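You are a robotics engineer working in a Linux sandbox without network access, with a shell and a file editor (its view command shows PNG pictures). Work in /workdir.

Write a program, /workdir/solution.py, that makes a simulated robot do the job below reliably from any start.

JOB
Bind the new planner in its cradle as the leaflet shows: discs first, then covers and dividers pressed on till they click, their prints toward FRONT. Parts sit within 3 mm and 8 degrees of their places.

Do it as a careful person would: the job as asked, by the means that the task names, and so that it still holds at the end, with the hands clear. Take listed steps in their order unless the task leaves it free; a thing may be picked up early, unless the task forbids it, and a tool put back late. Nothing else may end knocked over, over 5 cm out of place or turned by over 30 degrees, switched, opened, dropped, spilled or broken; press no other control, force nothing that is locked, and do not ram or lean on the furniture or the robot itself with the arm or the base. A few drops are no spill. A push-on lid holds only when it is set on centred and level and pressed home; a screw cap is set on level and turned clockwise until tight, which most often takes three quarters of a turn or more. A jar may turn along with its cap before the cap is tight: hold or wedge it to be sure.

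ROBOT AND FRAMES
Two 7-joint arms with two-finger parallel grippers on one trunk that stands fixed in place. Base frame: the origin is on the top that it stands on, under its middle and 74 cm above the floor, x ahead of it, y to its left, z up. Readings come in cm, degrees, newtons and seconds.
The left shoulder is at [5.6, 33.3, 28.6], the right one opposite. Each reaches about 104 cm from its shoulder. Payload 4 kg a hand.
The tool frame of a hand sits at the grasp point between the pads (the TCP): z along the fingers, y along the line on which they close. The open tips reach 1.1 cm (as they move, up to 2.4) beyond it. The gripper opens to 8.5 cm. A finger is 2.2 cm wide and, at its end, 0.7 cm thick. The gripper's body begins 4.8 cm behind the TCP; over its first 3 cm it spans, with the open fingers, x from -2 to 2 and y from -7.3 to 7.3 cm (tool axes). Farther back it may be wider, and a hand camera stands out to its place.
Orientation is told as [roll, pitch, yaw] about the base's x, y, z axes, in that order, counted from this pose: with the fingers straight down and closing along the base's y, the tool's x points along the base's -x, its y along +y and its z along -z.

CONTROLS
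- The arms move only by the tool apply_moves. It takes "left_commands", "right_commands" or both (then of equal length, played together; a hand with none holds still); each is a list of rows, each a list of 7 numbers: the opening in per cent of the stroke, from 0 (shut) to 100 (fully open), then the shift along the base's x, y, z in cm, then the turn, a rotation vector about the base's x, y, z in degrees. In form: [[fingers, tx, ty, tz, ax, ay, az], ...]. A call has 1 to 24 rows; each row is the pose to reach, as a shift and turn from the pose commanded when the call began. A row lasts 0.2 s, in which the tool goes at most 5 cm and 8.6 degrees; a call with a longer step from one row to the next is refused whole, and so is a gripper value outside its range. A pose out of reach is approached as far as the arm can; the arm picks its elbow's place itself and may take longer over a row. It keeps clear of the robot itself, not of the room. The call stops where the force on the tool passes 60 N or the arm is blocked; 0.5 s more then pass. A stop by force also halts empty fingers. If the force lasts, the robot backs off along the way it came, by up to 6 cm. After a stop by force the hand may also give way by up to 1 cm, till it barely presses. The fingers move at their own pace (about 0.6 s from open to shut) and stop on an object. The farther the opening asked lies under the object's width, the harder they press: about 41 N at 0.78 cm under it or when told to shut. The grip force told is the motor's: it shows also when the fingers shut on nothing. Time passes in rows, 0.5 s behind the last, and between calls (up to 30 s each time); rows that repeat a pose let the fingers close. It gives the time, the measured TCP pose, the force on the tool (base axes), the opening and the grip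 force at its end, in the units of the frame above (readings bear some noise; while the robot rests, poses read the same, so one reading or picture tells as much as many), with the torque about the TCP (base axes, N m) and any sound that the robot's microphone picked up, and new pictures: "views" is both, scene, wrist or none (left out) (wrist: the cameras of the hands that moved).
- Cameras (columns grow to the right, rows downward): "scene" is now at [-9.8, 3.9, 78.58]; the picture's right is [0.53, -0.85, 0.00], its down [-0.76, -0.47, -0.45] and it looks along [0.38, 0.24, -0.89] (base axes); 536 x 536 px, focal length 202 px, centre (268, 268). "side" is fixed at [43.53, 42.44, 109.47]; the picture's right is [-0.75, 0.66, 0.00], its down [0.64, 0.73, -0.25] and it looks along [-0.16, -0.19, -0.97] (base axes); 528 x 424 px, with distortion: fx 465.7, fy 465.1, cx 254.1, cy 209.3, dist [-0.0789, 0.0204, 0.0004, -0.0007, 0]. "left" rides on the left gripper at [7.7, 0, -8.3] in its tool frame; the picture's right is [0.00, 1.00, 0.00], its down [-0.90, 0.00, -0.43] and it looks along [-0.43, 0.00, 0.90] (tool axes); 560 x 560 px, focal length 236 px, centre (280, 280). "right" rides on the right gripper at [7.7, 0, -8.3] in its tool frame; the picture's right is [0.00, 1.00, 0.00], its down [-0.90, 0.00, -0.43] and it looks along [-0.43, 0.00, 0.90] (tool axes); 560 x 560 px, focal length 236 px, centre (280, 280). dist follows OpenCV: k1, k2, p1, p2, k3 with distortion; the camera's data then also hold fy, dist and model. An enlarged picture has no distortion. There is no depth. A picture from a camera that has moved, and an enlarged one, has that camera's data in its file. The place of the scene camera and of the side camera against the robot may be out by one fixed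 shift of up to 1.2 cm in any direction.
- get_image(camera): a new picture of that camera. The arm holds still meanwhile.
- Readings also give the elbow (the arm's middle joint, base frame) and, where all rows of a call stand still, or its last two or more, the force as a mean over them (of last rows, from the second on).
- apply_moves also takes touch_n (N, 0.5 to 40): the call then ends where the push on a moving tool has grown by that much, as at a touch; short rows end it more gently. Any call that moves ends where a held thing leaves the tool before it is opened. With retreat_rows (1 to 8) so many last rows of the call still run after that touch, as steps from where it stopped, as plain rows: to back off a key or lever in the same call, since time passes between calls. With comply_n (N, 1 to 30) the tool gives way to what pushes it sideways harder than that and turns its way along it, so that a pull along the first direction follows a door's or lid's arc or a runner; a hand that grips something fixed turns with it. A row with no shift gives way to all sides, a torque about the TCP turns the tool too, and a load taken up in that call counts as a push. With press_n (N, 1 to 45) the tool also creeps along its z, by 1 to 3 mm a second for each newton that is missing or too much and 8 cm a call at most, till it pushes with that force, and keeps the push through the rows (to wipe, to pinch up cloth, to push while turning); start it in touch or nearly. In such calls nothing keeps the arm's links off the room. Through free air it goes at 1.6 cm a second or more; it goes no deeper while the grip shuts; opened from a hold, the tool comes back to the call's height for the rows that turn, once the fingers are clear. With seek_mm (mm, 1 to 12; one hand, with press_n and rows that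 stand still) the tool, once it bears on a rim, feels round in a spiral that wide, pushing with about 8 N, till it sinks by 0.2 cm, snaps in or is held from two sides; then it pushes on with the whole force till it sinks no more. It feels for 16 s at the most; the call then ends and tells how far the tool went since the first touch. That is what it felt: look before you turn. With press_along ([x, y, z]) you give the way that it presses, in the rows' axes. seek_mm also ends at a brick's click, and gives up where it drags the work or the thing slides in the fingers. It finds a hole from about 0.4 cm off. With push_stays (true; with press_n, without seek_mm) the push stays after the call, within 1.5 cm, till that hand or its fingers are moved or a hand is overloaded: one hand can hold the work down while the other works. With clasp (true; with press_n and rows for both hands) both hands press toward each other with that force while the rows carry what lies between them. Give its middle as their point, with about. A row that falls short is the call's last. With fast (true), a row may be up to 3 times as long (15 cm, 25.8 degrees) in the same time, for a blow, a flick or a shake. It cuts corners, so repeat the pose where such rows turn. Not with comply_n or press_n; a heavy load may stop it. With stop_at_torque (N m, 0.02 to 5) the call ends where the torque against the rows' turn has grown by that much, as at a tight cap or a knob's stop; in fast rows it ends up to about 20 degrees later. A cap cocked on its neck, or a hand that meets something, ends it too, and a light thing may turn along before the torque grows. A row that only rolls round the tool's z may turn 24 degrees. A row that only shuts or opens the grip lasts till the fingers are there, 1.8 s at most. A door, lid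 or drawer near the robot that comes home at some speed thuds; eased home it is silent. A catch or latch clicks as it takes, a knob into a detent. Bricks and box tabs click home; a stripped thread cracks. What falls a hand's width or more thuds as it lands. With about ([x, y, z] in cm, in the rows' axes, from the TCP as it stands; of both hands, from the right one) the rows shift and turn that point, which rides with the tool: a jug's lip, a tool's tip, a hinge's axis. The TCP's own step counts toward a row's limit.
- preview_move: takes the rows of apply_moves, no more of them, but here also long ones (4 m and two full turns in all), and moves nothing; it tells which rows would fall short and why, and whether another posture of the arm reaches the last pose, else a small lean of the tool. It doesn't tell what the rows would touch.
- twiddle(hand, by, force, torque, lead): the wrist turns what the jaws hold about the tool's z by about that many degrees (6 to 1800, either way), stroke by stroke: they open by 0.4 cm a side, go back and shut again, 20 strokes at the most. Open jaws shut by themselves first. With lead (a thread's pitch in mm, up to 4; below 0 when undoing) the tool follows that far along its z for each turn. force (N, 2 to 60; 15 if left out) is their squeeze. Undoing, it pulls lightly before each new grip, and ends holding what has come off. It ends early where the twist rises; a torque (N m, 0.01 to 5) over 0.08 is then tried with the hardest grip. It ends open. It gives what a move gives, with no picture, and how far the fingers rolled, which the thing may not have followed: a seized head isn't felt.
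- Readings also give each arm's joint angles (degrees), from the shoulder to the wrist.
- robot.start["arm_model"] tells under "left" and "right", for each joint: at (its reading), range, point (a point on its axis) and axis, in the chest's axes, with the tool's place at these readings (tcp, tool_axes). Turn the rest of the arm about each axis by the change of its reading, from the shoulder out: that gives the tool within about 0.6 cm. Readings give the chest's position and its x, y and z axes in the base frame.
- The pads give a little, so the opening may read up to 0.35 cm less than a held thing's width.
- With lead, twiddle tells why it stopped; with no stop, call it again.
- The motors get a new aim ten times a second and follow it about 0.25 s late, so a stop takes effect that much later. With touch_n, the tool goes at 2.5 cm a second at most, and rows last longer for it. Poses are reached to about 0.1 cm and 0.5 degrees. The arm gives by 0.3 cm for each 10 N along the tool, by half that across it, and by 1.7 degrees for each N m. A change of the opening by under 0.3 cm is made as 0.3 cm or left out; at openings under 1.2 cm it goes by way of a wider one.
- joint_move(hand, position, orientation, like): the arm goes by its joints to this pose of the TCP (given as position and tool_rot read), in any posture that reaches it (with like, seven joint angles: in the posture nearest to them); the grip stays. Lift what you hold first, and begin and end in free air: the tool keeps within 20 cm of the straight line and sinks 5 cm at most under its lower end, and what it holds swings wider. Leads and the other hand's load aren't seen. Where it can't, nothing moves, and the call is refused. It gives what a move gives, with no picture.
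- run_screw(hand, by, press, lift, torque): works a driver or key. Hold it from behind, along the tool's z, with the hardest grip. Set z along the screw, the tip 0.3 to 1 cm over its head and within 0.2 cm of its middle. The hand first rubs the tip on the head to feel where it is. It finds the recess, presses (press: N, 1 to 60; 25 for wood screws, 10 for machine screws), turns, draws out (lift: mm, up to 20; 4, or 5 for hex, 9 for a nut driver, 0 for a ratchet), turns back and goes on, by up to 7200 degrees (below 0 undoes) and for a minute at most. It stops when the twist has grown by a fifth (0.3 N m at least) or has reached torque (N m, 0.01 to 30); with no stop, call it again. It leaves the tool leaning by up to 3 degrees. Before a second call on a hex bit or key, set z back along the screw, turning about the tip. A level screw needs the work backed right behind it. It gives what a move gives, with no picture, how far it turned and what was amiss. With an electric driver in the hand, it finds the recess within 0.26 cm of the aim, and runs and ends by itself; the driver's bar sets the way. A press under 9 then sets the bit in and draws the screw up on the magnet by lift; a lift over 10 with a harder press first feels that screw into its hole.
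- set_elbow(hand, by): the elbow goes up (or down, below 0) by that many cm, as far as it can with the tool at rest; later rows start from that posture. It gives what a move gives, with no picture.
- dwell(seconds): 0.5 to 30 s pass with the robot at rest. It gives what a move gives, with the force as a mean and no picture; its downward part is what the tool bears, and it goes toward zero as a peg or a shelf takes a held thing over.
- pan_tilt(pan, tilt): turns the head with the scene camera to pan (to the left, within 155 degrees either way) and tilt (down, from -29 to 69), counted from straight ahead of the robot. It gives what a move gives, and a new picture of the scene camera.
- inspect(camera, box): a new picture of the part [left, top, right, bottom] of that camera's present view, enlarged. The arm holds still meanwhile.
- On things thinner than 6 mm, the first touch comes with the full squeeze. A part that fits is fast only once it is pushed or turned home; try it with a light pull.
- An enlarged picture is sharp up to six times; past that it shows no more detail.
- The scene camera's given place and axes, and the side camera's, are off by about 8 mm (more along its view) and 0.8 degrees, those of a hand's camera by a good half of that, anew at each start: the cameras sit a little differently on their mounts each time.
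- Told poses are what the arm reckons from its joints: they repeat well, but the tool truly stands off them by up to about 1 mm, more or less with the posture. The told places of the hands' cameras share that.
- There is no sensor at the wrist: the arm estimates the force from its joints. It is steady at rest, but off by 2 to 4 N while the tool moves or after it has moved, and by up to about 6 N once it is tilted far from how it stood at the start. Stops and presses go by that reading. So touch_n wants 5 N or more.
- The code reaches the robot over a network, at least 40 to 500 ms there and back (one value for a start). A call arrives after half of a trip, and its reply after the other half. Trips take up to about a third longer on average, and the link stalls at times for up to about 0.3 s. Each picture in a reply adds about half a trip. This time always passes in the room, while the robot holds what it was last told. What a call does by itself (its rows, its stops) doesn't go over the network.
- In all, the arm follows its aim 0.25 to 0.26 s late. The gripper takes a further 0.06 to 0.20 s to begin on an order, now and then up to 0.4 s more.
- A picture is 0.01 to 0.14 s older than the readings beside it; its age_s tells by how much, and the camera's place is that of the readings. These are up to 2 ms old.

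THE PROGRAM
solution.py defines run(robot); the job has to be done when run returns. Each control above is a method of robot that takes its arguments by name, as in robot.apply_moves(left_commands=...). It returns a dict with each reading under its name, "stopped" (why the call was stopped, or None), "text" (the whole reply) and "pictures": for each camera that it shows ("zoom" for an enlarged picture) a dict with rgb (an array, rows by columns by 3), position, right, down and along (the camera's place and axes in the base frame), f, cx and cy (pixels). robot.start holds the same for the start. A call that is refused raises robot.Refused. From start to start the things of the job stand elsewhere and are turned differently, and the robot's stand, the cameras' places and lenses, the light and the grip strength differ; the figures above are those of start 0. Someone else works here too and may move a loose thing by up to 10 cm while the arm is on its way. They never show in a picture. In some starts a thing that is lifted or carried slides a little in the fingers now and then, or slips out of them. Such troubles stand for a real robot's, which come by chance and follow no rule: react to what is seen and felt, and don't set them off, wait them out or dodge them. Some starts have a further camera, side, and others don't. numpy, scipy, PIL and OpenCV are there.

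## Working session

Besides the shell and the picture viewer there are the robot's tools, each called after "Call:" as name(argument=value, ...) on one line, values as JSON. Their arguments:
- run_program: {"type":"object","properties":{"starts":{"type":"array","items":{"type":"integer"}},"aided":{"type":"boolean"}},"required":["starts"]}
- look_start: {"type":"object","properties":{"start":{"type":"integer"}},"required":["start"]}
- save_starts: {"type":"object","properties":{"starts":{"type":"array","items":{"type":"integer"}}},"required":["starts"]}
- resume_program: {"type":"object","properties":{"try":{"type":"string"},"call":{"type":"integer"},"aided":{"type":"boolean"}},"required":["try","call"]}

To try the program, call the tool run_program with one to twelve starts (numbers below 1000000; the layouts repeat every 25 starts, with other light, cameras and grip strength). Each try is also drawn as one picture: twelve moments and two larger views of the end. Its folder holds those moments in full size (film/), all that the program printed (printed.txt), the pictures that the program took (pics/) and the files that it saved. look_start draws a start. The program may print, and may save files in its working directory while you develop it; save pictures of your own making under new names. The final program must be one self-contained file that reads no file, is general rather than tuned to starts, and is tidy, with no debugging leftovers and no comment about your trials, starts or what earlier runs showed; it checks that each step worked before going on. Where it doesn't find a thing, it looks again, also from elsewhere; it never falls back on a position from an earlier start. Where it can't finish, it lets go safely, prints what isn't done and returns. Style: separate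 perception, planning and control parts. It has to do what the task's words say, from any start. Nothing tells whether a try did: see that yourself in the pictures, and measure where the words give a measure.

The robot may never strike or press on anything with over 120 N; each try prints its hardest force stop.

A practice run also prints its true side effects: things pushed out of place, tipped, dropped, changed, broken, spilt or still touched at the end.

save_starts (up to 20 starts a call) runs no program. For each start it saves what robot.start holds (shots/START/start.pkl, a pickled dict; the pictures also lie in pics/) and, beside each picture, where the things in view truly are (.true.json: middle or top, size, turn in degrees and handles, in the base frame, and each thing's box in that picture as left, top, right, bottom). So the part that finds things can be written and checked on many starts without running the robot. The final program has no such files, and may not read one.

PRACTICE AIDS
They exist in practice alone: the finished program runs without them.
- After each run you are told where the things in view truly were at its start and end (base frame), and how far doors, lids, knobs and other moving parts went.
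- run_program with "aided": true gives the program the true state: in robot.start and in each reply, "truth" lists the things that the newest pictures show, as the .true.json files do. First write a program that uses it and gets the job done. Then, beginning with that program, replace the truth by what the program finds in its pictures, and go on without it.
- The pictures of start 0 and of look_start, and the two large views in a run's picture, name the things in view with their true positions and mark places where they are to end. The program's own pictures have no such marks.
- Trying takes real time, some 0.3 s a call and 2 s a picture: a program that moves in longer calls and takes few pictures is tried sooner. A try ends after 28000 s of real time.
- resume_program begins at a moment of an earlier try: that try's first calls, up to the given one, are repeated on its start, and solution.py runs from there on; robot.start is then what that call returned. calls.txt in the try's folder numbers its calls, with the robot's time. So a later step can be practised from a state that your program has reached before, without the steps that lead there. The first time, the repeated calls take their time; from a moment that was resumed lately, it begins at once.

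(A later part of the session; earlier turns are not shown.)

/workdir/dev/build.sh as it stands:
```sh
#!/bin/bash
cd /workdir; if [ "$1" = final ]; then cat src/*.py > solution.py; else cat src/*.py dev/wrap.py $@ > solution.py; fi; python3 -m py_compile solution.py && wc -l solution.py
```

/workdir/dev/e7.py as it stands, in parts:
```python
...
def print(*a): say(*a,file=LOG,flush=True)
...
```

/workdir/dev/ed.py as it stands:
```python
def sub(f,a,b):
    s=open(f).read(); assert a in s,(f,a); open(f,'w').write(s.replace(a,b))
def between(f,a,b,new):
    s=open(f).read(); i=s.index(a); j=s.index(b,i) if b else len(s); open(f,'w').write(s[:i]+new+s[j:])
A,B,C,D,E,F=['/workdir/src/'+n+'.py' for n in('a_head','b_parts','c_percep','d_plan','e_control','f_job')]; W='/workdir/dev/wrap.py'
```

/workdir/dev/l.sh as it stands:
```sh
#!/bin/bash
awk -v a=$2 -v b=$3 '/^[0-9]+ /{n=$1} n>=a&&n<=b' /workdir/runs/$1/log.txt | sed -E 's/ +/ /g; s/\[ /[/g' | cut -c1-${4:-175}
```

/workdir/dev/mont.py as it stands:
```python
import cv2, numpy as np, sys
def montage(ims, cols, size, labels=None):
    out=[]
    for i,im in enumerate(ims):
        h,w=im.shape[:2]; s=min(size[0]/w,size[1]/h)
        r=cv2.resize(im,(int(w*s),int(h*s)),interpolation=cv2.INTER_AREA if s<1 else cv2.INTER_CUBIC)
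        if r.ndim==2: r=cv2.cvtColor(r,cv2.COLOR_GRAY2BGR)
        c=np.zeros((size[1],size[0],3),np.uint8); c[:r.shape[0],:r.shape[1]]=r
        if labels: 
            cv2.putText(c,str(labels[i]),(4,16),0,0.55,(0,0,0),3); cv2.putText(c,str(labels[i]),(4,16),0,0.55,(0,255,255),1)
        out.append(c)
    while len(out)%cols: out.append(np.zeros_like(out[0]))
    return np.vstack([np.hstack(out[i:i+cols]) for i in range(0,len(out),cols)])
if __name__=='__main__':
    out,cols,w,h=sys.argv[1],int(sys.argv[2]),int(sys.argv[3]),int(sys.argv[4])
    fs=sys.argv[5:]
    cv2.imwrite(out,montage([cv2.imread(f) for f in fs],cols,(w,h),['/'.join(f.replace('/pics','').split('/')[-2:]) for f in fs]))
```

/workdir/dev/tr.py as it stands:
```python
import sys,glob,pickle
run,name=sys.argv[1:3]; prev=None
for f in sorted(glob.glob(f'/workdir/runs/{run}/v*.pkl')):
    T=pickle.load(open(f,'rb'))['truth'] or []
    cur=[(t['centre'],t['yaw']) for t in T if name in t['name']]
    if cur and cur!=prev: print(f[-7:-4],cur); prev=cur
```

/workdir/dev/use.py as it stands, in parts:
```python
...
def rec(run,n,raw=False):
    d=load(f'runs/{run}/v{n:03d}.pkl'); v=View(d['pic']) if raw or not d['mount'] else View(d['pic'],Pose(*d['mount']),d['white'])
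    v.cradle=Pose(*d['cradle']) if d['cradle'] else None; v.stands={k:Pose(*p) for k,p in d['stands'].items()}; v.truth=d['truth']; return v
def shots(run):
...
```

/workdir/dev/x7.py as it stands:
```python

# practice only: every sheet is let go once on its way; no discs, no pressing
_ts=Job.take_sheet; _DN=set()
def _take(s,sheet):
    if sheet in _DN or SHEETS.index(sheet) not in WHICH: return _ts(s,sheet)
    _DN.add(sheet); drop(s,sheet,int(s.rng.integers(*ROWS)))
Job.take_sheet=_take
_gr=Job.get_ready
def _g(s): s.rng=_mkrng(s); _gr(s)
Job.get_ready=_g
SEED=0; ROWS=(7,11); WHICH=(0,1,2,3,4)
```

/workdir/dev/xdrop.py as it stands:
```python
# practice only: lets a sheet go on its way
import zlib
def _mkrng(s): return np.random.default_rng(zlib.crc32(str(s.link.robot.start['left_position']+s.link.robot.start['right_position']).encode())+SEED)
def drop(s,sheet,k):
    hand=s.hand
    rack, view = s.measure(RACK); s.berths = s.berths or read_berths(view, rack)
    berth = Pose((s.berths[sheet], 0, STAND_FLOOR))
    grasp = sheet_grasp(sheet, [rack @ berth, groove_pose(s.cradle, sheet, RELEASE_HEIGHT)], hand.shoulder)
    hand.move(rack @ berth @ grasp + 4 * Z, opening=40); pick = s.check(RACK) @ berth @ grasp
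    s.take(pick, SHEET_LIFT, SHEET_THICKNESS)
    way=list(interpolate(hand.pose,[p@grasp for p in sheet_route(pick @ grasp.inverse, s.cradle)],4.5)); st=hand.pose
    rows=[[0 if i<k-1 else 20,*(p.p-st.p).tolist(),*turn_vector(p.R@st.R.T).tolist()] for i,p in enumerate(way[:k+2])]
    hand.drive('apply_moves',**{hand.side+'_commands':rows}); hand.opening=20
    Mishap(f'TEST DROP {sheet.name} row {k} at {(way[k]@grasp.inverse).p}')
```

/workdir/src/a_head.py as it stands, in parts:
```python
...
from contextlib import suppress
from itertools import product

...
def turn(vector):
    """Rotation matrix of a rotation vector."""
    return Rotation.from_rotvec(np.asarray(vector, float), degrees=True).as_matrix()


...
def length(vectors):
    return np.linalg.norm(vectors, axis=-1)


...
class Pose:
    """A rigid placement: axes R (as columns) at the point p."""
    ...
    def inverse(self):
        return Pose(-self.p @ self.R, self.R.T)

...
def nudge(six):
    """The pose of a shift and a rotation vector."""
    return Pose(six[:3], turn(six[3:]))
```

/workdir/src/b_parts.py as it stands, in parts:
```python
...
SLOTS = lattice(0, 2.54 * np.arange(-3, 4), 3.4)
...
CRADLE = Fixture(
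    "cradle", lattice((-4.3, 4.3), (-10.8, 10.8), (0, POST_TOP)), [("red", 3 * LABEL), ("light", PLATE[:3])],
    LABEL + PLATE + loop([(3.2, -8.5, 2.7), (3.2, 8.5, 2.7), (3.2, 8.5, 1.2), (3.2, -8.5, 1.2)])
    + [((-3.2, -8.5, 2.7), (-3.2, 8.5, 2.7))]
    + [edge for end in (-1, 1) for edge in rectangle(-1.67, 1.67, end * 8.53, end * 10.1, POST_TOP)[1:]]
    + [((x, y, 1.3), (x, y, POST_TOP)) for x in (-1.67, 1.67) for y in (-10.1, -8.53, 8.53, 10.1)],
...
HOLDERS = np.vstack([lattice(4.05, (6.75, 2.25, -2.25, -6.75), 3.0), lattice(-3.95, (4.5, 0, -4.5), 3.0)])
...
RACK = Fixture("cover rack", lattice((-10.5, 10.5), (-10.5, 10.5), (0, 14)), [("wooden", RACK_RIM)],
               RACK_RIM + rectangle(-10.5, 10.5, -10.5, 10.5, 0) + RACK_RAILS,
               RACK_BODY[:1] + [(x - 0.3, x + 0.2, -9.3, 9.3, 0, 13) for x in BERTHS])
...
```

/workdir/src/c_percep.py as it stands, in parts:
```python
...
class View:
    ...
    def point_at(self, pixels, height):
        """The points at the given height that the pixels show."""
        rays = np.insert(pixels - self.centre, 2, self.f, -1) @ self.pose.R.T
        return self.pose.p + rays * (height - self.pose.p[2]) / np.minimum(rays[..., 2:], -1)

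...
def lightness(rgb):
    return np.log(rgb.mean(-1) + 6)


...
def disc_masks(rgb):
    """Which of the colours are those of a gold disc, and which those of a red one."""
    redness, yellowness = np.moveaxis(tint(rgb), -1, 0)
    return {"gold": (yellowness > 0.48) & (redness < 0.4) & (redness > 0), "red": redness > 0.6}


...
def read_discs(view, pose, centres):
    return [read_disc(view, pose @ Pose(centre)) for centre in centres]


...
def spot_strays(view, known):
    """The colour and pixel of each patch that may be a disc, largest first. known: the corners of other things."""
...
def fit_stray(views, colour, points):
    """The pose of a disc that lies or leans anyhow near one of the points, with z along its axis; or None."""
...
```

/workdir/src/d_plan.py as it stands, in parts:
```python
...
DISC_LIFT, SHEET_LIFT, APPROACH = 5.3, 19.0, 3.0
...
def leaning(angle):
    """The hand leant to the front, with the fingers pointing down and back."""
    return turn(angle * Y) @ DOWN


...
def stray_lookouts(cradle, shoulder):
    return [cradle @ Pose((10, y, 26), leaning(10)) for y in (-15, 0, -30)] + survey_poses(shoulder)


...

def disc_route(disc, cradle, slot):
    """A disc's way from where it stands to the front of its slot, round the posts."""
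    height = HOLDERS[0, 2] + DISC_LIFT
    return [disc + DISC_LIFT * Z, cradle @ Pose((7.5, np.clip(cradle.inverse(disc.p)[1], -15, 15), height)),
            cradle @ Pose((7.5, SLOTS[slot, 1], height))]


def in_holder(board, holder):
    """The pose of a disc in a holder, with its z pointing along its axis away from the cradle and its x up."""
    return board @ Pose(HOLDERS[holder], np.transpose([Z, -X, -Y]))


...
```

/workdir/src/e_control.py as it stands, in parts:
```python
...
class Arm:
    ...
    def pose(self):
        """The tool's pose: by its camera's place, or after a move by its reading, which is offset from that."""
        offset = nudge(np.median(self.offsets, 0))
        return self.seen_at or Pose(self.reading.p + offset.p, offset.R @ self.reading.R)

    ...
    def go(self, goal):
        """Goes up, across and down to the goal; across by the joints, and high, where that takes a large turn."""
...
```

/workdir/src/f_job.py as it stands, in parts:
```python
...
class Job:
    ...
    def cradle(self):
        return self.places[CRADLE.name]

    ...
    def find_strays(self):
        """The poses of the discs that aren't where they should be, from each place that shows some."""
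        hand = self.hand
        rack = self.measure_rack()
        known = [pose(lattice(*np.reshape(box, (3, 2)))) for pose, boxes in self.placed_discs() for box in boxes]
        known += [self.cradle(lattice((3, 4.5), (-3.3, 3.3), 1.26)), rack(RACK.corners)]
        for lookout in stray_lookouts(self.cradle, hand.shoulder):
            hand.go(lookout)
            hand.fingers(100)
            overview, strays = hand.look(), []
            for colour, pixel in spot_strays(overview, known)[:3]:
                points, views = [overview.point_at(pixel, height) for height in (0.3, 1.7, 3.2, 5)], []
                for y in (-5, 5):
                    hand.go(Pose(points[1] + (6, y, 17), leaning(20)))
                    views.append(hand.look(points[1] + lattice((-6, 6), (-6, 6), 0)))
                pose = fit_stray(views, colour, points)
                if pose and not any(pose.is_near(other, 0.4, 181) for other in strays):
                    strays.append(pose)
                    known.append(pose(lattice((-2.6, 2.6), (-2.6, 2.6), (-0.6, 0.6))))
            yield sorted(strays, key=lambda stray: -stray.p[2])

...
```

```bash
cd /workdir && dev/l.sh $(ls runs | tail -1) 5 200 200 | grep -v "look_round\|spot_sheet\|register\|inspect\|name_sheet"
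```

```text
 * fit_loose_sheet <[34.91 -35.79 0.13] [-35.11 84.7 34.84]> mid [39.56 -31.18 0.15] n [0.01 -0. -1. ] up [0.71 0.7 0. ] share 0.91 TRUE [([39.5, -31.1, 0.1], 90)]
 * pinch_plan (<[0. -5.5 13.68] [124.19 124.19 -6.51]> <[51.21 -26.73 0.97] [-47.67 -133.18 76.79]> <[48.37 -30.22 0.95] [-47.67 -133.18 76.79]>) slant -30
22 lift_sheet r 278.8 [51.01, -31.14, 26.05] [0.1, -25.1, -179.8] F [-1.7, -1.4, 2.5] gap 2.36 q [2 41 1 61 -1 103 -1]
23 lift_sheet J r 285.8 [51.19, -26.76, 26.09] [-29.9, -0.3, -39.4] F [-0.1, 0.4, 3.3] gap 2.36 q [18 41 -2 64 17 102 121]
24 lift_sheet r 287.8 [51.25, -26.61, 0.88] [-59.7, -0.4, -39.3] F [-0.3, 1.8, 2.8] gap 2.36 q [24 82 3 42 23 110 115]
25 take r 290.5 [48.4, -30.25, 0.93] [-60.1, -0.2, -39.3] F [0.6, -0.2, 2.3] gap 2.36 q [23 77 4 56 23 101 113]
26 take r 291.9 [48.39, -30.27, 1.15] [-61.1, -0.5, -39.3] F [-0.2, 0.5, 6.6] gap 1.06 q [23 78 4 56 23 102 113]
27 lift_sheet r 297.1 [32.13, -30.15, 39.8] [-29.0, 0.0, -38.9] F [-0.6, 1.3, 1.0] gap 0.23 q [19 10 -4 86 15 110 120]
28 retrieve_sheet r 299.6 [23.46, -37.48, 39.78] [0.2, -6.1, -90.2] F [-0.2, -0.1, -0.9] gap 0.23 q [8 -20 7 105 8 94 89]
29 retrieve_sheet r 300.8 [23.65, -37.41, 33.46] [0.1, -6.1, -90.1] F [-1.5, 0.7, 2.6] gap 0.23 q [8 -19 8 117 9 82 88]
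30 insert_sheet r 305.6 [23.56, -37.47, 23.39] [0.1, -6.1, -90.1] F [-1.2, -0.9, 2.2] gap 0.23 q [8 -14 9 133 10 61 86]
 * refit <[17.98 -32.02 0. ] [0. 0. -0.14]> 0.92 ('cradle', 79, array([-0.04, -0.04, 0.01, -0. , 0.02, 0.01]))
32 insert_sheet r 307.5 [18.67, -37.46, 23.36] [-0.1, -5.8, -90.0] F [-0.3, 0.9, -0.1] gap 0.23 q [7 -22 8 137 10 65 86]
 * refit <[18.04 -32.03 0. ] [0. 0. -0.15]> 0.92 ('cradle', 54, array([0.05, -0.01, -0.06, 0. , -0. , -0.01]))
34 watch_sheet l 311.7 [38.66, -17.8, 23.52] [0.1, -54.4, -145.3] F [-0.8, 4.1, 0.8] gap 8.51 q [29 57 -13 53 -40 91 -66]
 * fit_sheet <[18.6 -32.44 9.29] [-2.44 0.15 -0.05]> 0.99 REL <[0.57 -0.4 9.29] [-2.44 0.15 0.1 ]> MOVED <[0. -0.51 -0.42] [-2.71 -0. -0. ]>
36 insert_sheet r 315.0 [18.68, -37.67, 20.07] [0.1, -3.2, -90.1] F [-2.6, -1.7, 3.8] gap 0.23 q [8 -19 14 142 10 56 90]
 * fit_sheet <[18.66 -32. 6.28] [0.42 -0.05 -0.14]> 0.89 REL <[0.62 0.04 6.28] [0.42 -0.05 0.01]> MOVED <[-0. 0.03 0.04] [0.32 0. -0. ]>
38 release r 316.7 [18.68, -37.66, 20.08] [0.1, -3.2, -90.1] F [-2.6, -1.7, 4.2] gap 1.48 q [8 -19 14 142 10 56 90]
39 insert_sheet r 317.9 [20.74, -37.72, 22.55] [0.0, -3.2, -90.1] F [-3.0, -1.1, 0.6] gap 1.48 q [8 -18 14 137 9 61 91]
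 TRUTH [([18.6, -32.0, 11.2], 90.0, 0)]
END [None, None, None, None, None, None, None] ['plain cover', 'December divider', 'November divider'] 317.9
```

```bash
cd /workdir; cat > dev/r.sh <<'EOF'
#!/bin/bash
# recovery digest of a run
for d in /workdir/runs/$1*; do echo "== $(basename $d)"; awk '/^[0-9]+ /{n=$1} /!!|fit_loose|REFUSED|Error|^END/||(/pinch_plan/&&!/None/)||(/slide_sheet/&&/STOP/)||(/(lift_sheet|take|let_go|retrieve_sheet|insert_sheet) /&&/STOP/){print n":"$0}' $d/log.txt | sed -E 's/<[^>]*> *//g; s/ +/ /g; s/\[ /[/g; s/ \[.(run|do|bind_sheets|place_sheet|retrieve_sheet|take_sheet|lift_sheet|insert_sheet|set_disc).*//; s/^[0-9]+:([0-9]+ slide_sheet).*/\1/; s/\* fit_loose_sheet//; s/ q \[.*//' | cut -c1-150; done
EOF
chmod +x dev/r.sh; dev/build.sh dev/xdrop.py dev/x7.py
```

```text
1613 solution.py
```

Call:
run_program(starts=[1,2,3,9,16,13], aided=true)

```text
start 1: the program crashed; ended at 207 s after 151 calls; force stops 0; side effects: none; picture: runs/032_start1/film.png
truly, at the start (base frame, cm): binding cradle middle [18.0, 33.0, 3.6], turned 90.0 degrees; gold binding disc middle [24.9, 9.2, 3.0], turned -171.0 degrees; red binding disc middle [26.9, -4.2, 3.0], turned -171.0 degrees; gold binding disc middle [17.3, 5.7, 3.0], turned -171.0 degrees; red binding disc middle [18.0, 1.3, 3.0], turned -171.0 degrees; gold binding disc middle [26.2, 0.3, 3.0], turned -171.0 degrees; red binding disc middle [25.6, 4.7, 3.0], turned -171.0 degrees; gold binding disc middle [18.7, -3.1, 3.0], turned -171.0 degrees; plain cover middle [25.5, 65.7, 7.2], turned 121.0 degrees; december divider middle [18.2, 61.4, 7.4], turned 121.0 degrees; november divider middle [28.8, 67.6, 7.3], turned 121.0 degrees; october divider middle [14.3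, 59.1, 7.4], turned 121.0 degrees; floral cover middle [21.9, 63.5, 7.2], turned 121.0 degrees; disc board middle [21.9, 1.9, 1.0], turned 99.0 degrees; cover rack middle [21.7, 63.4, 1.7], turned 121.0 degrees
truly, at the end (base frame, cm): binding cradle middle [18.0, 33.0, 3.6], turned 90.0 degrees; gold binding disc middle [17.9, 25.4, 3.4], turned 0.0 degrees; red binding disc middle [18.2, 38.1, 3.4], turned 180.0 degrees; gold binding disc middle [18.1, 30.4, 3.4], turned 180.0 degrees; red binding disc middle [18.0, 33.0, 3.4], turned 180.0 degrees; gold binding disc middle [18.0, 40.6, 3.4], turned 0.0 degrees; red binding disc middle [18.2, 27.9, 3.4], turned -180.0 degrees; gold binding disc middle [18.0, 35.5, 3.4], turned 180.0 degrees; plain cover middle [25.5, 65.7, 7.2], turned 121.0 degrees; december divider middle [18.2, 61.4, 7.4], turned 121.0 degrees; november divider middle [28.8, 67.6, 7.3], turned 121.0 degrees; october divider middle [14.3, 59.1, 7.4], turned 121.0 degrees; floral cover middle [21.9, 63.5, 7.2], turned 121.0 degrees; disc board middle [21.8, 2.0, 1.0], turned 99.0 degrees; cover rack middle [21.7, 63.4, 1.7], turned 121.0 degrees
Traceback (most recent call last):
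  File "solution.py", line 1586, in run
    try: _run(_R(robot))
         ~~~~^^^^^^^^^^^
  File "solution.py", line 1525, in run
    job.do()
    ~~~~~~^^
  File "solution.py", line 1135, in do
    self.bind_sheets()
    ~~~~~~~~~~~~~~~~^^
  File "solution.py", line 1370, in bind_sheets
    self.place_sheet(sheet)
    ~~~~~~~~~~~~~~~~^^^^^^^
  File "solution.py", line 1380, in place_sheet
    grasp = attempt and self.retrieve_sheet(sheet) or self.take_sheet(sheet)
                                                      ~~~~~~~~~~~~~~~^^^^^^^
  File "solution.py", line 1608, in _take
    _DN.add(sheet); drop(s,sheet,int(s.rng.integers(*ROWS)))
                    ~~~~^^^^^^^^^^^^^^^^^^^^^^^^^^^^^^^^^^^^
  File "solution.py", line 1596, in drop
    grasp = sheet_grasp(sheet, [rack @ berth, groove_pose(s.cradle, sheet, RELEASE_HEIGHT)], hand.shoulder)
            ^^^^^^^^^^^
NameError: name 'sheet_grasp' is not defined. Did you mean: 'sheet_press'?

start 2: the program crashed; ended at 264 s after 151 calls; force stops 0; side effects: none; picture: runs/032_start2/film.png
truly, at the start (base frame, cm): binding cradle middle [18.0, -27.0, 3.6], turned 90.0 degrees; gold binding disc middle [26.1, -51.3, 3.0], turned 180.0 degrees; red binding disc middle [26.1, -64.8, 3.0], turned 180.0 degrees; gold binding disc middle [18.1, -53.5, 3.0], turned 180.0 degrees; red binding disc middle [18.1, -58.0, 3.0], turned 180.0 degrees; gold binding disc middle [26.1, -60.3, 3.0], turned 180.0 degrees; red binding disc middle [26.1, -55.8, 3.0], turned 180.0 degrees; gold binding disc middle [18.1, -62.5, 3.0], turned 180.0 degrees; plain cover middle [26.0, 3.8, 7.2], turned 81.0 degrees; december divider middle [17.7, 5.1, 7.4], turned 81.0 degrees; november divider middle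 [29.8, 3.1, 7.3], turned 81.0 degrees; october divider middle [13.2, 5.9, 7.4], turned 81.0 degrees; floral cover middle [21.9, 4.4, 7.2], turned 81.0 degrees; disc board middle [22.0, -58.0, 1.0], turned 90.0 degrees
truly, at the end (base frame, cm): binding cradle middle [18.0, -27.0, 3.6], turned 90.0 degrees; gold binding disc middle [18.1, -34.6, 3.4], turned 0.0 degrees; red binding disc middle [18.2, -27.0, 3.4], turned 180.0 degrees; gold binding disc middle [18.0, -29.6, 3.4], turned -180.0 degrees; red binding disc middle [18.0, -21.9, 3.4], turned 180.0 degrees; gold binding disc middle [18.1, -19.4, 3.4], turned -1.0 degrees; red binding disc middle [18.2, -32.1, 3.4], turned -180.0 degrees; gold binding disc middle [18.1, -24.5, 3.4], turned -180.0 degrees; plain cover middle [26.0, 3.8, 7.2], turned 81.0 degrees; december divider middle [17.7, 5.1, 7.4], turned 81.0 degrees; november divider middle [29.8, 3.1, 7.3], turned 81.0 degrees; october divider middle [13.2, 5.9, 7.4], turned 81.0 degrees; floral cover middle [21.9, 4.4, 7.2], turned 81.0 degrees; cover rack middle [21.7, 4.5, 1.7], turned 81.0 degrees
Traceback (most recent call last):
  File "solution.py", line 1586, in run
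    try: _run(_R(robot))
         ~~~~^^^^^^^^^^^
  File "solution.py", line 1525, in run
    job.do()
    ~~~~~~^^
  File "solution.py", line 1135, in do
    self.bind_sheets()
    ~~~~~~~~~~~~~~~~^^
  File "solution.py", line 1370, in bind_sheets
    self.place_sheet(sheet)
    ~~~~~~~~~~~~~~~~^^^^^^^
  File "solution.py", line 1380, in place_sheet
    grasp = attempt and self.retrieve_sheet(sheet) or self.take_sheet(sheet)
                                                      ~~~~~~~~~~~~~~~^^^^^^^
  File "solution.py", line 1608, in _take
    _DN.add(sheet); drop(s,sheet,int(s.rng.integers(*ROWS)))
                    ~~~~^^^^^^^^^^^^^^^^^^^^^^^^^^^^^^^^^^^^
  File "solution.py", line 1596, in drop
    grasp = sheet_grasp(sheet, [rack @ berth, groove_pose(s.cradle, sheet, RELEASE_HEIGHT)], hand.shoulder)
            ^^^^^^^^^^^
NameError: name 'sheet_grasp' is not defined. Did you mean: 'sheet_press'?

start 3: the program crashed; ended at 220 s after 151 calls; force stops 0; side effects: none; picture: runs/032_start3/film.png
truly, at the start (base frame, cm): binding cradle middle [18.0, -27.0, 3.6], turned 90.0 degrees; gold binding disc middle [26.4, -51.8, 3.0], turned 179.0 degrees; red binding disc middle [26.0, -65.3, 3.0], turned 179.0 degrees; gold binding disc middle [18.3, -53.9, 3.0], turned 179.0 degrees; red binding disc middle [18.2, -58.4, 3.0], turned 179.0 degrees; gold binding disc middle [26.1, -60.8, 3.0], turned 179.0 degrees; red binding disc middle [26.3, -56.3, 3.0], turned 179.0 degrees; gold binding disc middle [18.1, -62.9, 3.0], turned 179.0 degrees; plain cover middle [25.7, 3.0, 7.2], turned 82.0 degrees; december divider middle [17.4, 4.2, 7.4], turned 82.0 degrees; november divider middle [29.5, 2.5, 7.3], turned 82.0 degrees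; october divider middle [12.9, 4.9, 7.4], turned 82.0 degrees; floral cover middle [21.6, 3.6, 7.2], turned 82.0 degrees; cover rack middle [21.4, 3.7, 1.7], turned 82.0 degrees; disc board middle [22.1, -58.5, 1.0], turned 89.0 degrees
truly, at the end (base frame, cm): binding cradle middle [18.0, -27.0, 3.6], turned 90.0 degrees; gold binding disc middle [17.9, -34.6, 3.4], turned 0.0 degrees; red binding disc middle [18.2, -27.0, 3.4], turned -180.0 degrees; gold binding disc middle [17.9, -19.3, 3.4], turned 0.0 degrees; red binding disc middle [18.0, -21.9, 3.4], turned -180.0 degrees; gold binding disc middle [18.2, -29.6, 3.4], turned -180.0 degrees; red binding disc middle [18.0, -32.1, 3.4], turned -180.0 degrees; gold binding disc middle [18.1, -24.5, 3.4], turned -180.0 degrees; plain cover middle [25.7, 3.0, 7.2], turned 82.0 degrees; december divider middle [17.4, 4.2, 7.4], turned 82.0 degrees; november divider middle [29.5, 2.5, 7.3], turned 82.0 degrees; october divider middle [12.9, 4.9, 7.4], turned 82.0 degrees; floral cover middle [21.6, 3.6, 7.2], turned 82.0 degrees; cover rack middle [21.4, 3.7, 1.7], turned 82.0 degrees
Traceback (most recent call last):
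  File "solution.py", line 1586, in run
    try: _run(_R(robot))
         ~~~~^^^^^^^^^^^
  File "solution.py", line 1525, in run
    job.do()
    ~~~~~~^^
  File "solution.py", line 1135, in do
    self.bind_sheets()
    ~~~~~~~~~~~~~~~~^^
  File "solution.py", line 1370, in bind_sheets
    self.place_sheet(sheet)
    ~~~~~~~~~~~~~~~~^^^^^^^
  File "solution.py", line 1380, in place_sheet
    grasp = attempt and self.retrieve_sheet(sheet) or self.take_sheet(sheet)
                                                      ~~~~~~~~~~~~~~~^^^^^^^
  File "solution.py", line 1608, in _take
    _DN.add(sheet); drop(s,sheet,int(s.rng.integers(*ROWS)))
                    ~~~~^^^^^^^^^^^^^^^^^^^^^^^^^^^^^^^^^^^^
  File "solution.py", line 1596, in drop
    grasp = sheet_grasp(sheet, [rack @ berth, groove_pose(s.cradle, sheet, RELEASE_HEIGHT)], hand.shoulder)
            ^^^^^^^^^^^
NameError: name 'sheet_grasp' is not defined. Did you mean: 'sheet_press'?

start 9: the program crashed; ended at 224 s after 151 calls; force stops 0; side effects: none; picture: runs/032_start9/film.png
truly, at the start (base frame, cm): binding cradle middle [18.0, 33.0, 3.6], turned 90.0 degrees; gold binding disc middle [25.5, 9.7, 3.0], turned -172.0 degrees; red binding disc middle [27.4, -3.7, 3.0], turned -172.0 degrees; gold binding disc middle [17.9, 6.4, 3.0], turned -172.0 degrees; red binding disc middle [18.5, 1.9, 3.0], turned -172.0 degrees; gold binding disc middle [26.7, 0.8, 3.0], turned -172.0 degrees; red binding disc middle [26.1, 5.2, 3.0], turned -172.0 degrees; gold binding disc middle [19.1, -2.5, 3.0], turned -172.0 degrees; plain cover middle [25.9, 63.5, 7.2], turned 81.0 degrees; december divider middle [17.6, 64.9, 7.4], turned 81.0 degrees; november divider middle [29.7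, 62.9, 7.3], turned 81.0 degrees; october divider middle [13.1, 65.6, 7.4], turned 81.0 degrees; floral cover middle [21.7, 64.2, 7.2], turned 81.0 degrees; disc board middle [22.4, 2.5, 1.0], turned 98.0 degrees; cover rack middle [21.6, 64.2, 1.7], turned 81.0 degrees; binding leaflet middle [-12.5, 37.1, 13.3], turned 97.0 degrees
truly, at the end (base frame, cm): binding cradle middle [18.0, 33.0, 3.6], turned 90.0 degrees; gold binding disc middle [18.0, 25.4, 3.4], turned 1.0 degrees; red binding disc middle [18.2, 38.1, 3.4], turned -180.0 degrees; gold binding disc middle [18.1, 30.4, 3.4], turned -180.0 degrees; red binding disc middle [18.1, 33.0, 3.4], turned 180.0 degrees; gold binding disc middle [18.1, 40.6, 3.4], turned 0.0 degrees; red binding disc middle [18.2, 27.9, 3.4], turned -180.0 degrees; gold binding disc middle [18.2, 35.5, 3.4], turned -180.0 degrees; plain cover middle [25.9, 63.5, 7.2], turned 81.0 degrees; december divider middle [17.6, 64.9, 7.4], turned 81.0 degrees; november divider middle [29.7, 62.9, 7.3], turned 81.0 degrees; october divider middle [13.1, 65.6, 7.4], turned 81.0 degrees; floral cover middle [21.7, 64.2, 7.2], turned 81.0 degrees; disc board middle [22.4, 2.5, 1.0], turned 98.0 degrees; cover rack middle [21.6, 64.2, 1.7], turned 81.0 degrees
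Traceback (most recent call last):
  File "solution.py", line 1586, in run
    try: _run(_R(robot))
         ~~~~^^^^^^^^^^^
  File "solution.py", line 1525, in run
    job.do()
    ~~~~~~^^
  File "solution.py", line 1135, in do
    self.bind_sheets()
    ~~~~~~~~~~~~~~~~^^
  File "solution.py", line 1370, in bind_sheets
    self.place_sheet(sheet)
    ~~~~~~~~~~~~~~~~^^^^^^^
  File "solution.py", line 1380, in place_sheet
    grasp = attempt and self.retrieve_sheet(sheet) or self.take_sheet(sheet)
                                                      ~~~~~~~~~~~~~~~^^^^^^^
  File "solution.py", line 1608, in _take
    _DN.add(sheet); drop(s,sheet,int(s.rng.integers(*ROWS)))
                    ~~~~^^^^^^^^^^^^^^^^^^^^^^^^^^^^^^^^^^^^
  File "solution.py", line 1596, in drop
    grasp = sheet_grasp(sheet, [rack @ berth, groove_pose(s.cradle, sheet, RELEASE_HEIGHT)], hand.shoulder)
            ^^^^^^^^^^^
NameError: name 'sheet_grasp' is not defined. Did you mean: 'sheet_press'?

start 16: the program crashed; ended at 288 s after 158 calls; force stops 0; side effects: none; picture: runs/032_start16/film.png
truly, at the start (base frame, cm): binding cradle middle [18.0, -27.0, 3.6], turned 90.0 degrees; gold binding disc middle [26.1, -51.3, 3.0], turned 180.0 degrees; red binding disc middle [26.1, -64.8, 3.0], turned 180.0 degrees; gold binding disc middle [18.1, -53.5, 3.0], turned 180.0 degrees; red binding disc middle [18.1, -58.0, 3.0], turned 180.0 degrees; gold binding disc middle [26.1, -60.3, 3.0], turned 180.0 degrees; red binding disc middle [26.1, -55.8, 3.0], turned 180.0 degrees; gold binding disc middle [18.1, -62.5, 3.0], turned 180.0 degrees; plain cover middle [25.5, 4.5, 7.2], turned 116.0 degrees; december divider middle [18.0, 0.8, 7.4], turned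 116.0 degrees; november divider middle [29.0, 6.1, 7.3], turned 116.0 degrees; october divider middle [13.8, -1.1, 7.4], turned 116.0 degrees; floral cover middle [21.7, 2.7, 7.2], turned 116.0 degrees; disc board middle [22.0, -58.0, 1.0], turned 90.0 degrees
truly, at the end (base frame, cm): binding cradle middle [22.0, -35.8, 3.6], turned 91.0 degrees; gold binding disc middle [21.9, -43.4, 3.4], turned 1.0 degrees; red binding disc middle [22.0, -30.7, 3.4], turned -179.0 degrees; gold binding disc middle [22.1, -38.3, 3.4], turned -179.0 degrees; red binding disc middle [22.1, -35.8, 3.4], turned -179.0 degrees; gold binding disc middle [21.7, -28.1, 3.4], turned 1.0 degrees; red binding disc middle [22.2, -40.8, 3.4], turned -179.0 degrees; gold binding disc middle [22.0, -33.2, 3.4], turned -179.0 degrees; plain cover middle [25.5, 4.5, 7.2], turned 116.0 degrees; december divider middle [18.0, 0.8, 7.4], turned 116.0 degrees; november divider middle [29.0, 6.1, 7.3], turned 116.0 degrees; october divider middle [13.8, -1.1, 7.4], turned 116.0 degrees; floral cover middle [21.7, 2.7, 7.2], turned 116.0 degrees; cover rack middle [21.6, 2.6, 1.7], turned 116.0 degrees
Traceback (most recent call last):
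  File "solution.py", line 1586, in run
    try: _run(_R(robot))
         ~~~~^^^^^^^^^^^
  File "solution.py", line 1525, in run
    job.do()
    ~~~~~~^^
  File "solution.py", line 1135, in do
    self.bind_sheets()
    ~~~~~~~~~~~~~~~~^^
  File "solution.py", line 1370, in bind_sheets
    self.place_sheet(sheet)
    ~~~~~~~~~~~~~~~~^^^^^^^
  File "solution.py", line 1380, in place_sheet
    grasp = attempt and self.retrieve_sheet(sheet) or self.take_sheet(sheet)
                                                      ~~~~~~~~~~~~~~~^^^^^^^
  File "solution.py", line 1608, in _take
    _DN.add(sheet); drop(s,sheet,int(s.rng.integers(*ROWS)))
                    ~~~~^^^^^^^^^^^^^^^^^^^^^^^^^^^^^^^^^^^^
  File "solution.py", line 1596, in drop
    grasp = sheet_grasp(sheet, [rack @ berth, groove_pose(s.cradle, sheet, RELEASE_HEIGHT)], hand.shoulder)
            ^^^^^^^^^^^
NameError: name 'sheet_grasp' is not defined. Did you mean: 'sheet_press'?

start 13: the program ran to its end; ended at 351 s after 190 calls; force stops 0; side effects: none; picture: runs/032_start13/film.png
truly, at the start (base frame, cm): binding cradle middle [18.0, -32.0, 3.6], turned 90.0 degrees; gold binding disc middle [26.1, -56.3, 3.0], turned 180.0 degrees; red binding disc middle [26.1, -69.8, 3.0], turned 180.0 degrees; gold binding disc middle [18.1, -58.5, 3.0], turned 180.0 degrees; red binding disc middle [18.1, -63.0, 3.0], turned 180.0 degrees; gold binding disc middle [26.1, -65.3, 3.0], turned 180.0 degrees; red binding disc middle [26.1, -60.8, 3.0], turned 180.0 degrees; gold binding disc middle [18.1, -67.5, 3.0], turned 180.0 degrees; plain cover middle [27.0, -2.4, 7.2], turned 113.0 degrees; december divider middle [19.3, -5.7, 7.4], turned 113.0 degrees; november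 divider middle [30.6, -0.9, 7.3], turned 113.0 degrees; october divider middle [15.1, -7.4, 7.4], turned 113.0 degrees; floral cover middle [23.2, -4.0, 7.2], turned 113.0 degrees; cover rack middle [23.0, -4.1, 1.7], turned 113.0 degrees; disc board middle [22.0, -63.0, 1.0], turned 90.0 degrees
truly, at the end (base frame, cm): binding cradle middle [18.0, -32.0, 3.6], turned 90.0 degrees; gold binding disc middle [18.2, -39.6, 3.4], turned 0.0 degrees; red binding disc middle [-34.6, -66.2, 2.2], turned -179.0 degrees; gold binding disc middle [17.8, -34.6, 3.4], turned 0.0 degrees; red binding disc middle [21.2, -57.3, 1.7], turned -89.0 degrees; gold binding disc middle [18.2, -24.4, 3.4], turned 0.0 degrees; red binding disc middle [18.2, -37.1, 3.4], turned -180.0 degrees; gold binding disc middle [18.0, -29.5, 3.4], turned -180.0 degrees; plain cover middle [27.0, -2.4, 7.2], turned 113.0 degrees; december divider middle [19.3, -5.7, 7.4], turned 113.0 degrees; november divider middle [30.6, -0.9, 7.3], turned 113.0 degrees; october divider middle [15.1, -7.4, 7.4], turned 113.0 degrees; floral cover middle [23.2, -4.0, 7.2], turned 113.0 degrees
Stopped, since a disc is missing. Not done: red disc 4, red disc 6, plain cover, December divider, November divider, October divider, floral cover.
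```

```bash
cd /workdir && dev/r.sh 032
```

```text
== 032_start1
151:NameError: name 'sheet_grasp' is not defined. Did you mean: 'sheet_press'?
== 032_start13
102: !! Mishap it slipped out of the fingers
116: !! Mishap it slipped out of the fingers
186: !! Trouble a disc is missing
190:END ['gold', 'red', 'gold', None, 'gold', None, 'gold'] [] 350.9
== 032_start16
158:NameError: name 'sheet_grasp' is not defined. Did you mean: 'sheet_press'?
== 032_start2
151:NameError: name 'sheet_grasp' is not defined. Did you mean: 'sheet_press'?
== 032_start3
151:NameError: name 'sheet_grasp' is not defined. Did you mean: 'sheet_press'?
== 032_start9
151:NameError: name 'sheet_grasp' is not defined. Did you mean: 'sheet_press'?
```

```bash
cd /workdir && cat > dev/lint.py <<'EOF'
import ast,builtins,sys,re
src=open('/workdir/solution.py').read(); t=ast.parse(src); defined=set(dir(builtins)); used={}
for n in ast.walk(t):
    if isinstance(n,(ast.FunctionDef,ast.ClassDef)): defined.add(n.name)
    elif isinstance(n,ast.arg): defined.add(n.arg)
    elif isinstance(n,ast.alias): defined.add((n.asname or n.name).split('.')[0])
    elif isinstance(n,ast.ExceptHandler) and n.name: defined.add(n.name)
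    elif isinstance(n,ast.Name): (used.setdefault(n.id,n.lineno) if isinstance(n.ctx,ast.Load) else defined.add(n.id))
for k,l in used.items():
    if k not in defined: print('UNDEFINED',k,l)
main=src.split('# ---------------- dev logging')[0]
for i,l in enumerate(main.split('\n')):
    if len(l)>120: print('LONG',i+1,l.strip()[:50])
for n in set(re.findall(r'def (\w+)',main))|set(re.findall(r'\b[A-Z][A-Z_]{2,}\b',main)):
    if len(re.findall(r'\b'+n+r'\b',main))<2 and not n.startswith('__') and n not in('run','FRONT','ZYZ') and 'cv2.'+n not in main: print('UNUSED',n)
EOF
echo 'python3 dev/lint.py' >> dev/build.sh
sed -i 's/grasp = sheet_grasp(sheet, /grasp = roomiest(top_grasps(sheet, ROLLS), /' dev/xdrop.py; dev/build.sh dev/xdrop.py dev/x7.py
dev/l.sh 032_start13 98 186 170 | grep -v " measure \|refit\|inspect\|fit_fixture\|find_strays\|search_table\|next_disc" | head -50; python3 dev/tr.py 032_start13 red | tail -8 | cut -c1-150
```

```text
1613 solution.py
98 set_disc r 191.5 [19.41, -62.93, 9.45] [0.1, -29.7, -179.9] F [-1.3, -0.8, -1.2] gap 1.87 q [-17 42 44 113 -3 52 59]
100 take r 195.1 [19.42, -62.94, 5.46] [0.3, -30.2, 179.6] F [-1.2, -0.6, -0.6] gap 1.87 q [-19 47 41 114 -6 47 58]
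101 take r 196.9 [19.43, -62.94, 5.49] [0.4, -30.2, 179.6] F [-1.1, -0.5, -0.5] gap 0.48 q [-19 47 41 114 -6 47 58]
102 set_disc r 199.1 [25.17, -50.69, 10.74] [-0.1, -30.0, -179.6] F [-1.2, -2.7, -0.6] gap 0.0 q [2 37 42 117 -6 58 44] STOP row 6 (right hand): the held thing left the t
 !! Mishap it slipped out of the fingers ['set_disc', 'move', 'drive']
103 release r 201.0 [25.17, -50.69, 10.73] [-0.2, -29.9, -179.7] F [-1.0, -3.0, -0.6] gap 1.21 q [2 37 42 117 -6 58 44]
104 let_go r 202.8 [26.65, -50.71, 13.4] [-0.2, -29.9, -179.7] F [-0.7, -0.4, -0.5] gap 1.21 q [3 35 43 114 -5 64 42]
105 let_go r 204.6 [26.67, -50.73, 26.0] [-0.2, -29.8, -179.6] F [-1.3, -0.3, -2.5] gap 1.21 q [9 22 48 103 3 85 40]
 * read_discs (gold red gold None None None gold) 
 * read_discs (None None None red None None gold) 
112 set_disc r 217.0 [27.43, -69.7, 9.44] [-0.2, -29.6, -179.9] F [-2.7, -0.8, -0.6] gap 1.87 q [-20 51 43 91 -9 66 61]
114 take r 220.4 [27.4, -69.61, 5.45] [0.0, -30.1, -180.0] F [-2.5, 1.8, 0.0] gap 1.87 q [-21 55 42 92 -10 62 60]
115 take r 222.2 [27.4, -69.62, 5.45] [0.0, -30.1, -180.0] F [-2.7, 1.7, -0.1] gap 0.48 q [-21 55 42 92 -10 62 60]
116 set_disc r 224.0 [27.18, -60.97, 10.83] [0.4, -29.8, 179.9] F [-1.2, -0.5, 0.0] gap 0.0 q [-9 44 45 104 -8 63 55] STOP row 5 (right hand): the held thing left the too
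 !! Mishap it slipped out of the fingers ['set_disc', 'move', 'drive']
117 release r 225.6 [27.21, -60.93, 10.86] [0.3, -29.8, 180.0] F [-1.9, 0.1, 0.0] gap 1.21 q [-9 44 45 104 -8 63 55]
118 let_go r 227.4 [28.69, -60.96, 13.49] [0.4, -29.8, 180.0] F [-1.6, -2.3, -0.5] gap 1.21 q [-8 43 46 100 -7 68 54]
119 let_go r 229.2 [28.69, -60.96, 25.98] [0.4, -29.7, 180.0] F [-1.1, 0.4, 0.1] gap 1.21 q [-5 32 50 90 0 86 54]
 * read_discs (gold red gold None None None gold) 
 * read_discs (None None None None None None gold) 
126 set_disc r 241.9 [19.43, -67.39, 9.42] [-0.1, -29.6, 180.0] F [-0.1, -1.1, -0.2] gap 1.87 q [-20 46 48 106 -8 55 67]
128 take r 245.3 [19.45, -67.32, 5.44] [0.1, -30.1, 179.9] F [-1.5, 0.8, 0.4] gap 1.87 q [-21 51 45 107 -10 50 66]
129 take r 246.9 [19.47, -67.33, 5.46] [0.2, -30.0, 179.9] F [-1.6, 0.7, 0.6] gap 0.48 q [-21 51 45 107 -10 50 66]
130 set_disc r 250.4 [26.88, -29.43, 10.82] [0.1, -30.0, 179.9] F [-0.6, -1.1, -0.6] gap 0.53 q [37 36 44 122 -22 65 23]
132 set_disc r 252.8 [19.31, -29.42, 8.97] [-0.1, -29.8, 180.0] F [-1.4, 0.4, 1.0] gap 0.53 q [39 33 44 136 -24 53 26]
133 set_disc r 255.0 [19.24, -29.46, 6.05] [0.0, -29.8, 179.9] F [-2.2, 0.0, 0.0] gap 0.53 q [35 38 39 137 -29 48 30]
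134 set_disc r 256.6 [19.26, -29.46, 6.06] [0.2, -30.3, 179.8] F [-2.5, -0.1, 0.0] gap 1.28 q [35 38 39 137 -29 48 30]
135 set_disc r 258.8 [20.79, -29.5, 13.65] [0.1, -30.0, 179.8] F [-0.9, -0.5, 0.0] gap 1.28 q [43 26 48 131 -17 63 19]
 * read_discs (gold red gold None gold None gold) 
 * read_discs (None None None None None None None) 
142 guesses r 268.9 [26.95, -54.84, 25.97] [0.3, -14.8, 179.9] F [0.5, 1.3, -0.8] gap 1.28 q [11 16 60 107 -2 75 51]
143 guesses J r 272.7 [29.98, -32.97, 40.01] [0.2, -0.1, -179.9] F [-0.7, 0.1, -1.6] gap 1.28 q [2 -10 2 98 0 92 0]
144 guesses r 274.7 [29.99, -32.99, 39.98] [0.2, -0.2, -179.9] F [-0.6, -0.1, -1.7] gap 8.47 q [2 -10 2 98 0 92 0]
145 get_image right guesses 
 * read_berths {'plain cover': 4.2, 'December divider': -4.2, 'November divider': 8.4, 'October divider': -8.4, 'floral cover': 0.0} 
 * spot_strays () 
 * spot_strays ((red [451.65 245.97])) 
 * fit_stray None None
 * spot_strays () 
 * spot_strays ((red [395.33 255.88])) 
 * fit_stray None None
 * spot_strays ((red [465.42 281.04])) 
 * fit_stray None None
 * spot_strays () 
 !! Trouble a disc is missing ['run', 'do', 'set_discs']
039 [([26.1, -69.7, 3.0], -180.0), ([18.1, -63.0, 3.0], -180.0), ([26.1, -60.7, 3.0], -180.0)]
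055 [([26.1, -69.7, 3.0], -180.0), ([18.1, -63.0, 3.0], -180.0), ([25.6, -37.0, 8.2], -165.0)]
062 [([26.1, -69.7, 3.0], -180.0), ([18.1, -63.0, 3.0], -180.0), ([18.2, -37.1, 3.4], -180.0)]
071 [([26.1, -69.7, 3.0], -179.0), ([18.1, -63.0, 3.0], -180.0), ([18.2, -37.1, 3.4], -180.0)]
087 [([26.1, -69.7, 3.0], -180.0), ([18.1, -63.0, 3.0], -180.0), ([18.2, -37.1, 3.4], -180.0)]
108 [([26.1, -69.7, 3.0], -180.0), ([21.2, -57.4, 1.7], -89.0), ([18.2, -37.1, 3.4], -180.0)]
122 [([-34.6, -66.2, 2.2], -179.0), ([21.2, -57.4, 1.7], -89.0), ([18.2, -37.1, 3.4], -180.0)]
131 [([-34.6, -66.2, 2.2], -179.0), ([21.2, -57.3, 1.7], -89.0), ([18.2, -37.1, 3.4], -180.0)]
```

```bash
cd /workdir && cat > /tmp/t.py <<'EOF'
exec(open('/workdir/dev/use.py').read())
run='032_start13'
ns=[n for n,_,w,_ in shots(run) if w=='find_strays']; print(ns)
V=[rec(run,n) for n in ns[1:4]]
ims=[cv2.resize(v.rgb[...,::-1].clip(0,255).astype(np.uint8),(380,380),interpolation=cv2.INTER_AREA) for v in V]
f=cv2.imread(f'runs/{run}/film.png')[600:1000,120:520]
cv2.imwrite('/tmp/a.png',np.hstack(ims+[cv2.resize(f,(380,380))]))
print([t for t in V[0].truth if 'red' in t['name']])
EOF
python3 /tmp/t.py
```

```text
[152, 155, 158, 160, 164, 168, 171, 173, 177, 180, 182, 186]
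[{'name': 'red binding disc', 'centre': [-34.6, -66.2, 2.2], 'size': [4.4, 4.4, 0.5], 'yaw': -179.0, 'tilt': 90, 'foot_top_z': [-0.1, 4.5]}, {'name': 'red binding disc', 'centre': [21.2, -57.3, 1.7], 'size': [4.4, 4.4, 0.5], 'yaw': -89.0, 'tilt': 163, 'foot_top_z': [0.7, 2.6]}, {'name': 'red binding disc', 'centre': [18.2, -37.1, 3.4], 'size': [4.4, 4.4, 0.5], 'yaw': -180.0, 'tilt': 90, 'foot_top_z': [1.0, 5.8]}]
```

View /tmp/a.png

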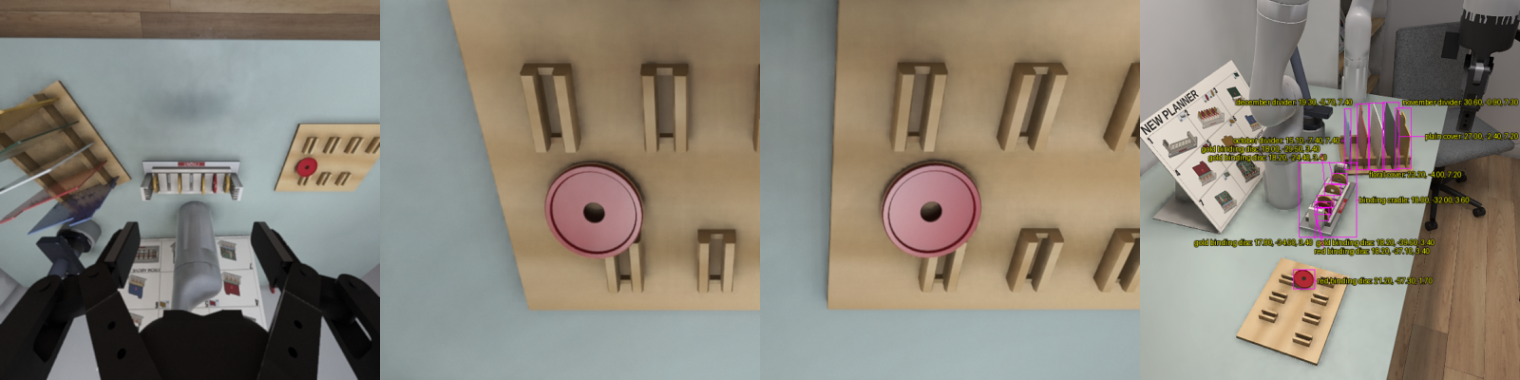

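```bash
cd /workdir && python3 - <<'EOF'
exec(open('dev/ed.py').read())
sub(C,'''"""Which of the colours are those of a gold disc, and which those of a red one."""''','''"""Which of the colours are those of a gold disc, and which those of a red one, whose gloss is pink."""''')
sub(C,'''    return {"gold": (yellowness > 0.48) & (redness < 0.4) & (redness > 0), "red": redness > 0.6}''','''    return {"gold": (yellowness > 0.48) & (redness < 0.4) & (redness > 0),
            "red": (redness > 0.6) | (redness > 0.18) & (yellowness < 0) & (lightness(rgb) > 4.8)}''')
sub(F,'for lookout in stray_lookouts(self.cradle, hand.shoulder):','for lookout, lean in zip(stray_lookouts(self.cradle, hand.shoulder), cycle((20, 40, 5))):')
sub(F,'hand.go(Pose(points[1] + (6, y, 17), leaning(20)))','hand.go(Pose(points[1] + y * Y, leaning(lean)) @ Pose(-18 * Z))')
sub(A,'import product','import cycle, product')
between(D,'def disc_route','def in_holder','''def disc_route(disc, cradle, slot):
    """A disc's way from where it stands to the front of its slot, round the posts.

    It travels low and tilted, so that it can't roll far if it falls.
    """
    height = HOLDERS[0, 2] + DISC_LIFT
    corner = Pose((7.5, np.clip(cradle.inverse(disc.p)[1], -15, 15), height), turn(-31 * X))
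    return [disc + DISC_LIFT * Z, cradle @ corner, cradle @ Pose((7.5, SLOTS[slot, 1], height))]


''')
EOF
cat > /tmp/t.py <<'EOF'
exec(open('/workdir/dev/use.py').read())
run='032_start13'
V=[rec(run,n) for n in (155,158,160)]
(c,px),=spot_strays(V[0],[V[0].cradle(CRADLE.corners),V[0].stands['cover rack'](RACK.corners)])
p=fit_stray(V[1:],c,[V[0].point_at(px,h) for h in (.3,1.7,3.2,5)]); print(p and (p.p,p.R[:,2]))
# regression of read_discs
bad=n=0
for d in sorted(glob.glob('runs/02[125]_*')+glob.glob('runs/032_*')):
    L=open(d+'/log.txt').read().split('\n'); run=d[5:]
    for i,l in enumerate(L):
        m=re.match(r'(\d+) ',l)
        if m: k=int(m[1])
        if 'read_discs' in l:
            f=re.match(r'  \* fit_fixture <\[(.*?)\] \[(.*?)\]>',L[i-1]); pose=nudge(np.array((f[1]+' '+f[2]).split(),float)); v=rec(run,k)
            r=read_discs(v,pose,SLOTS if length(pose.p-v.cradle.p)<12 else HOLDERS); n+=1
            if '('+' '.join(map(str,r))+')' not in l: bad+=1; print(run,k,l,r)
print(n,bad)
EOF
python3 /tmp/t.py | tail; dev/build.sh dev/xdrop.py dev/x7.py
```

```text
(array([ 21.17, -57.22,   1.65]), array([0.06, 0.07, 1.  ]))
590 0
1617 solution.py
```

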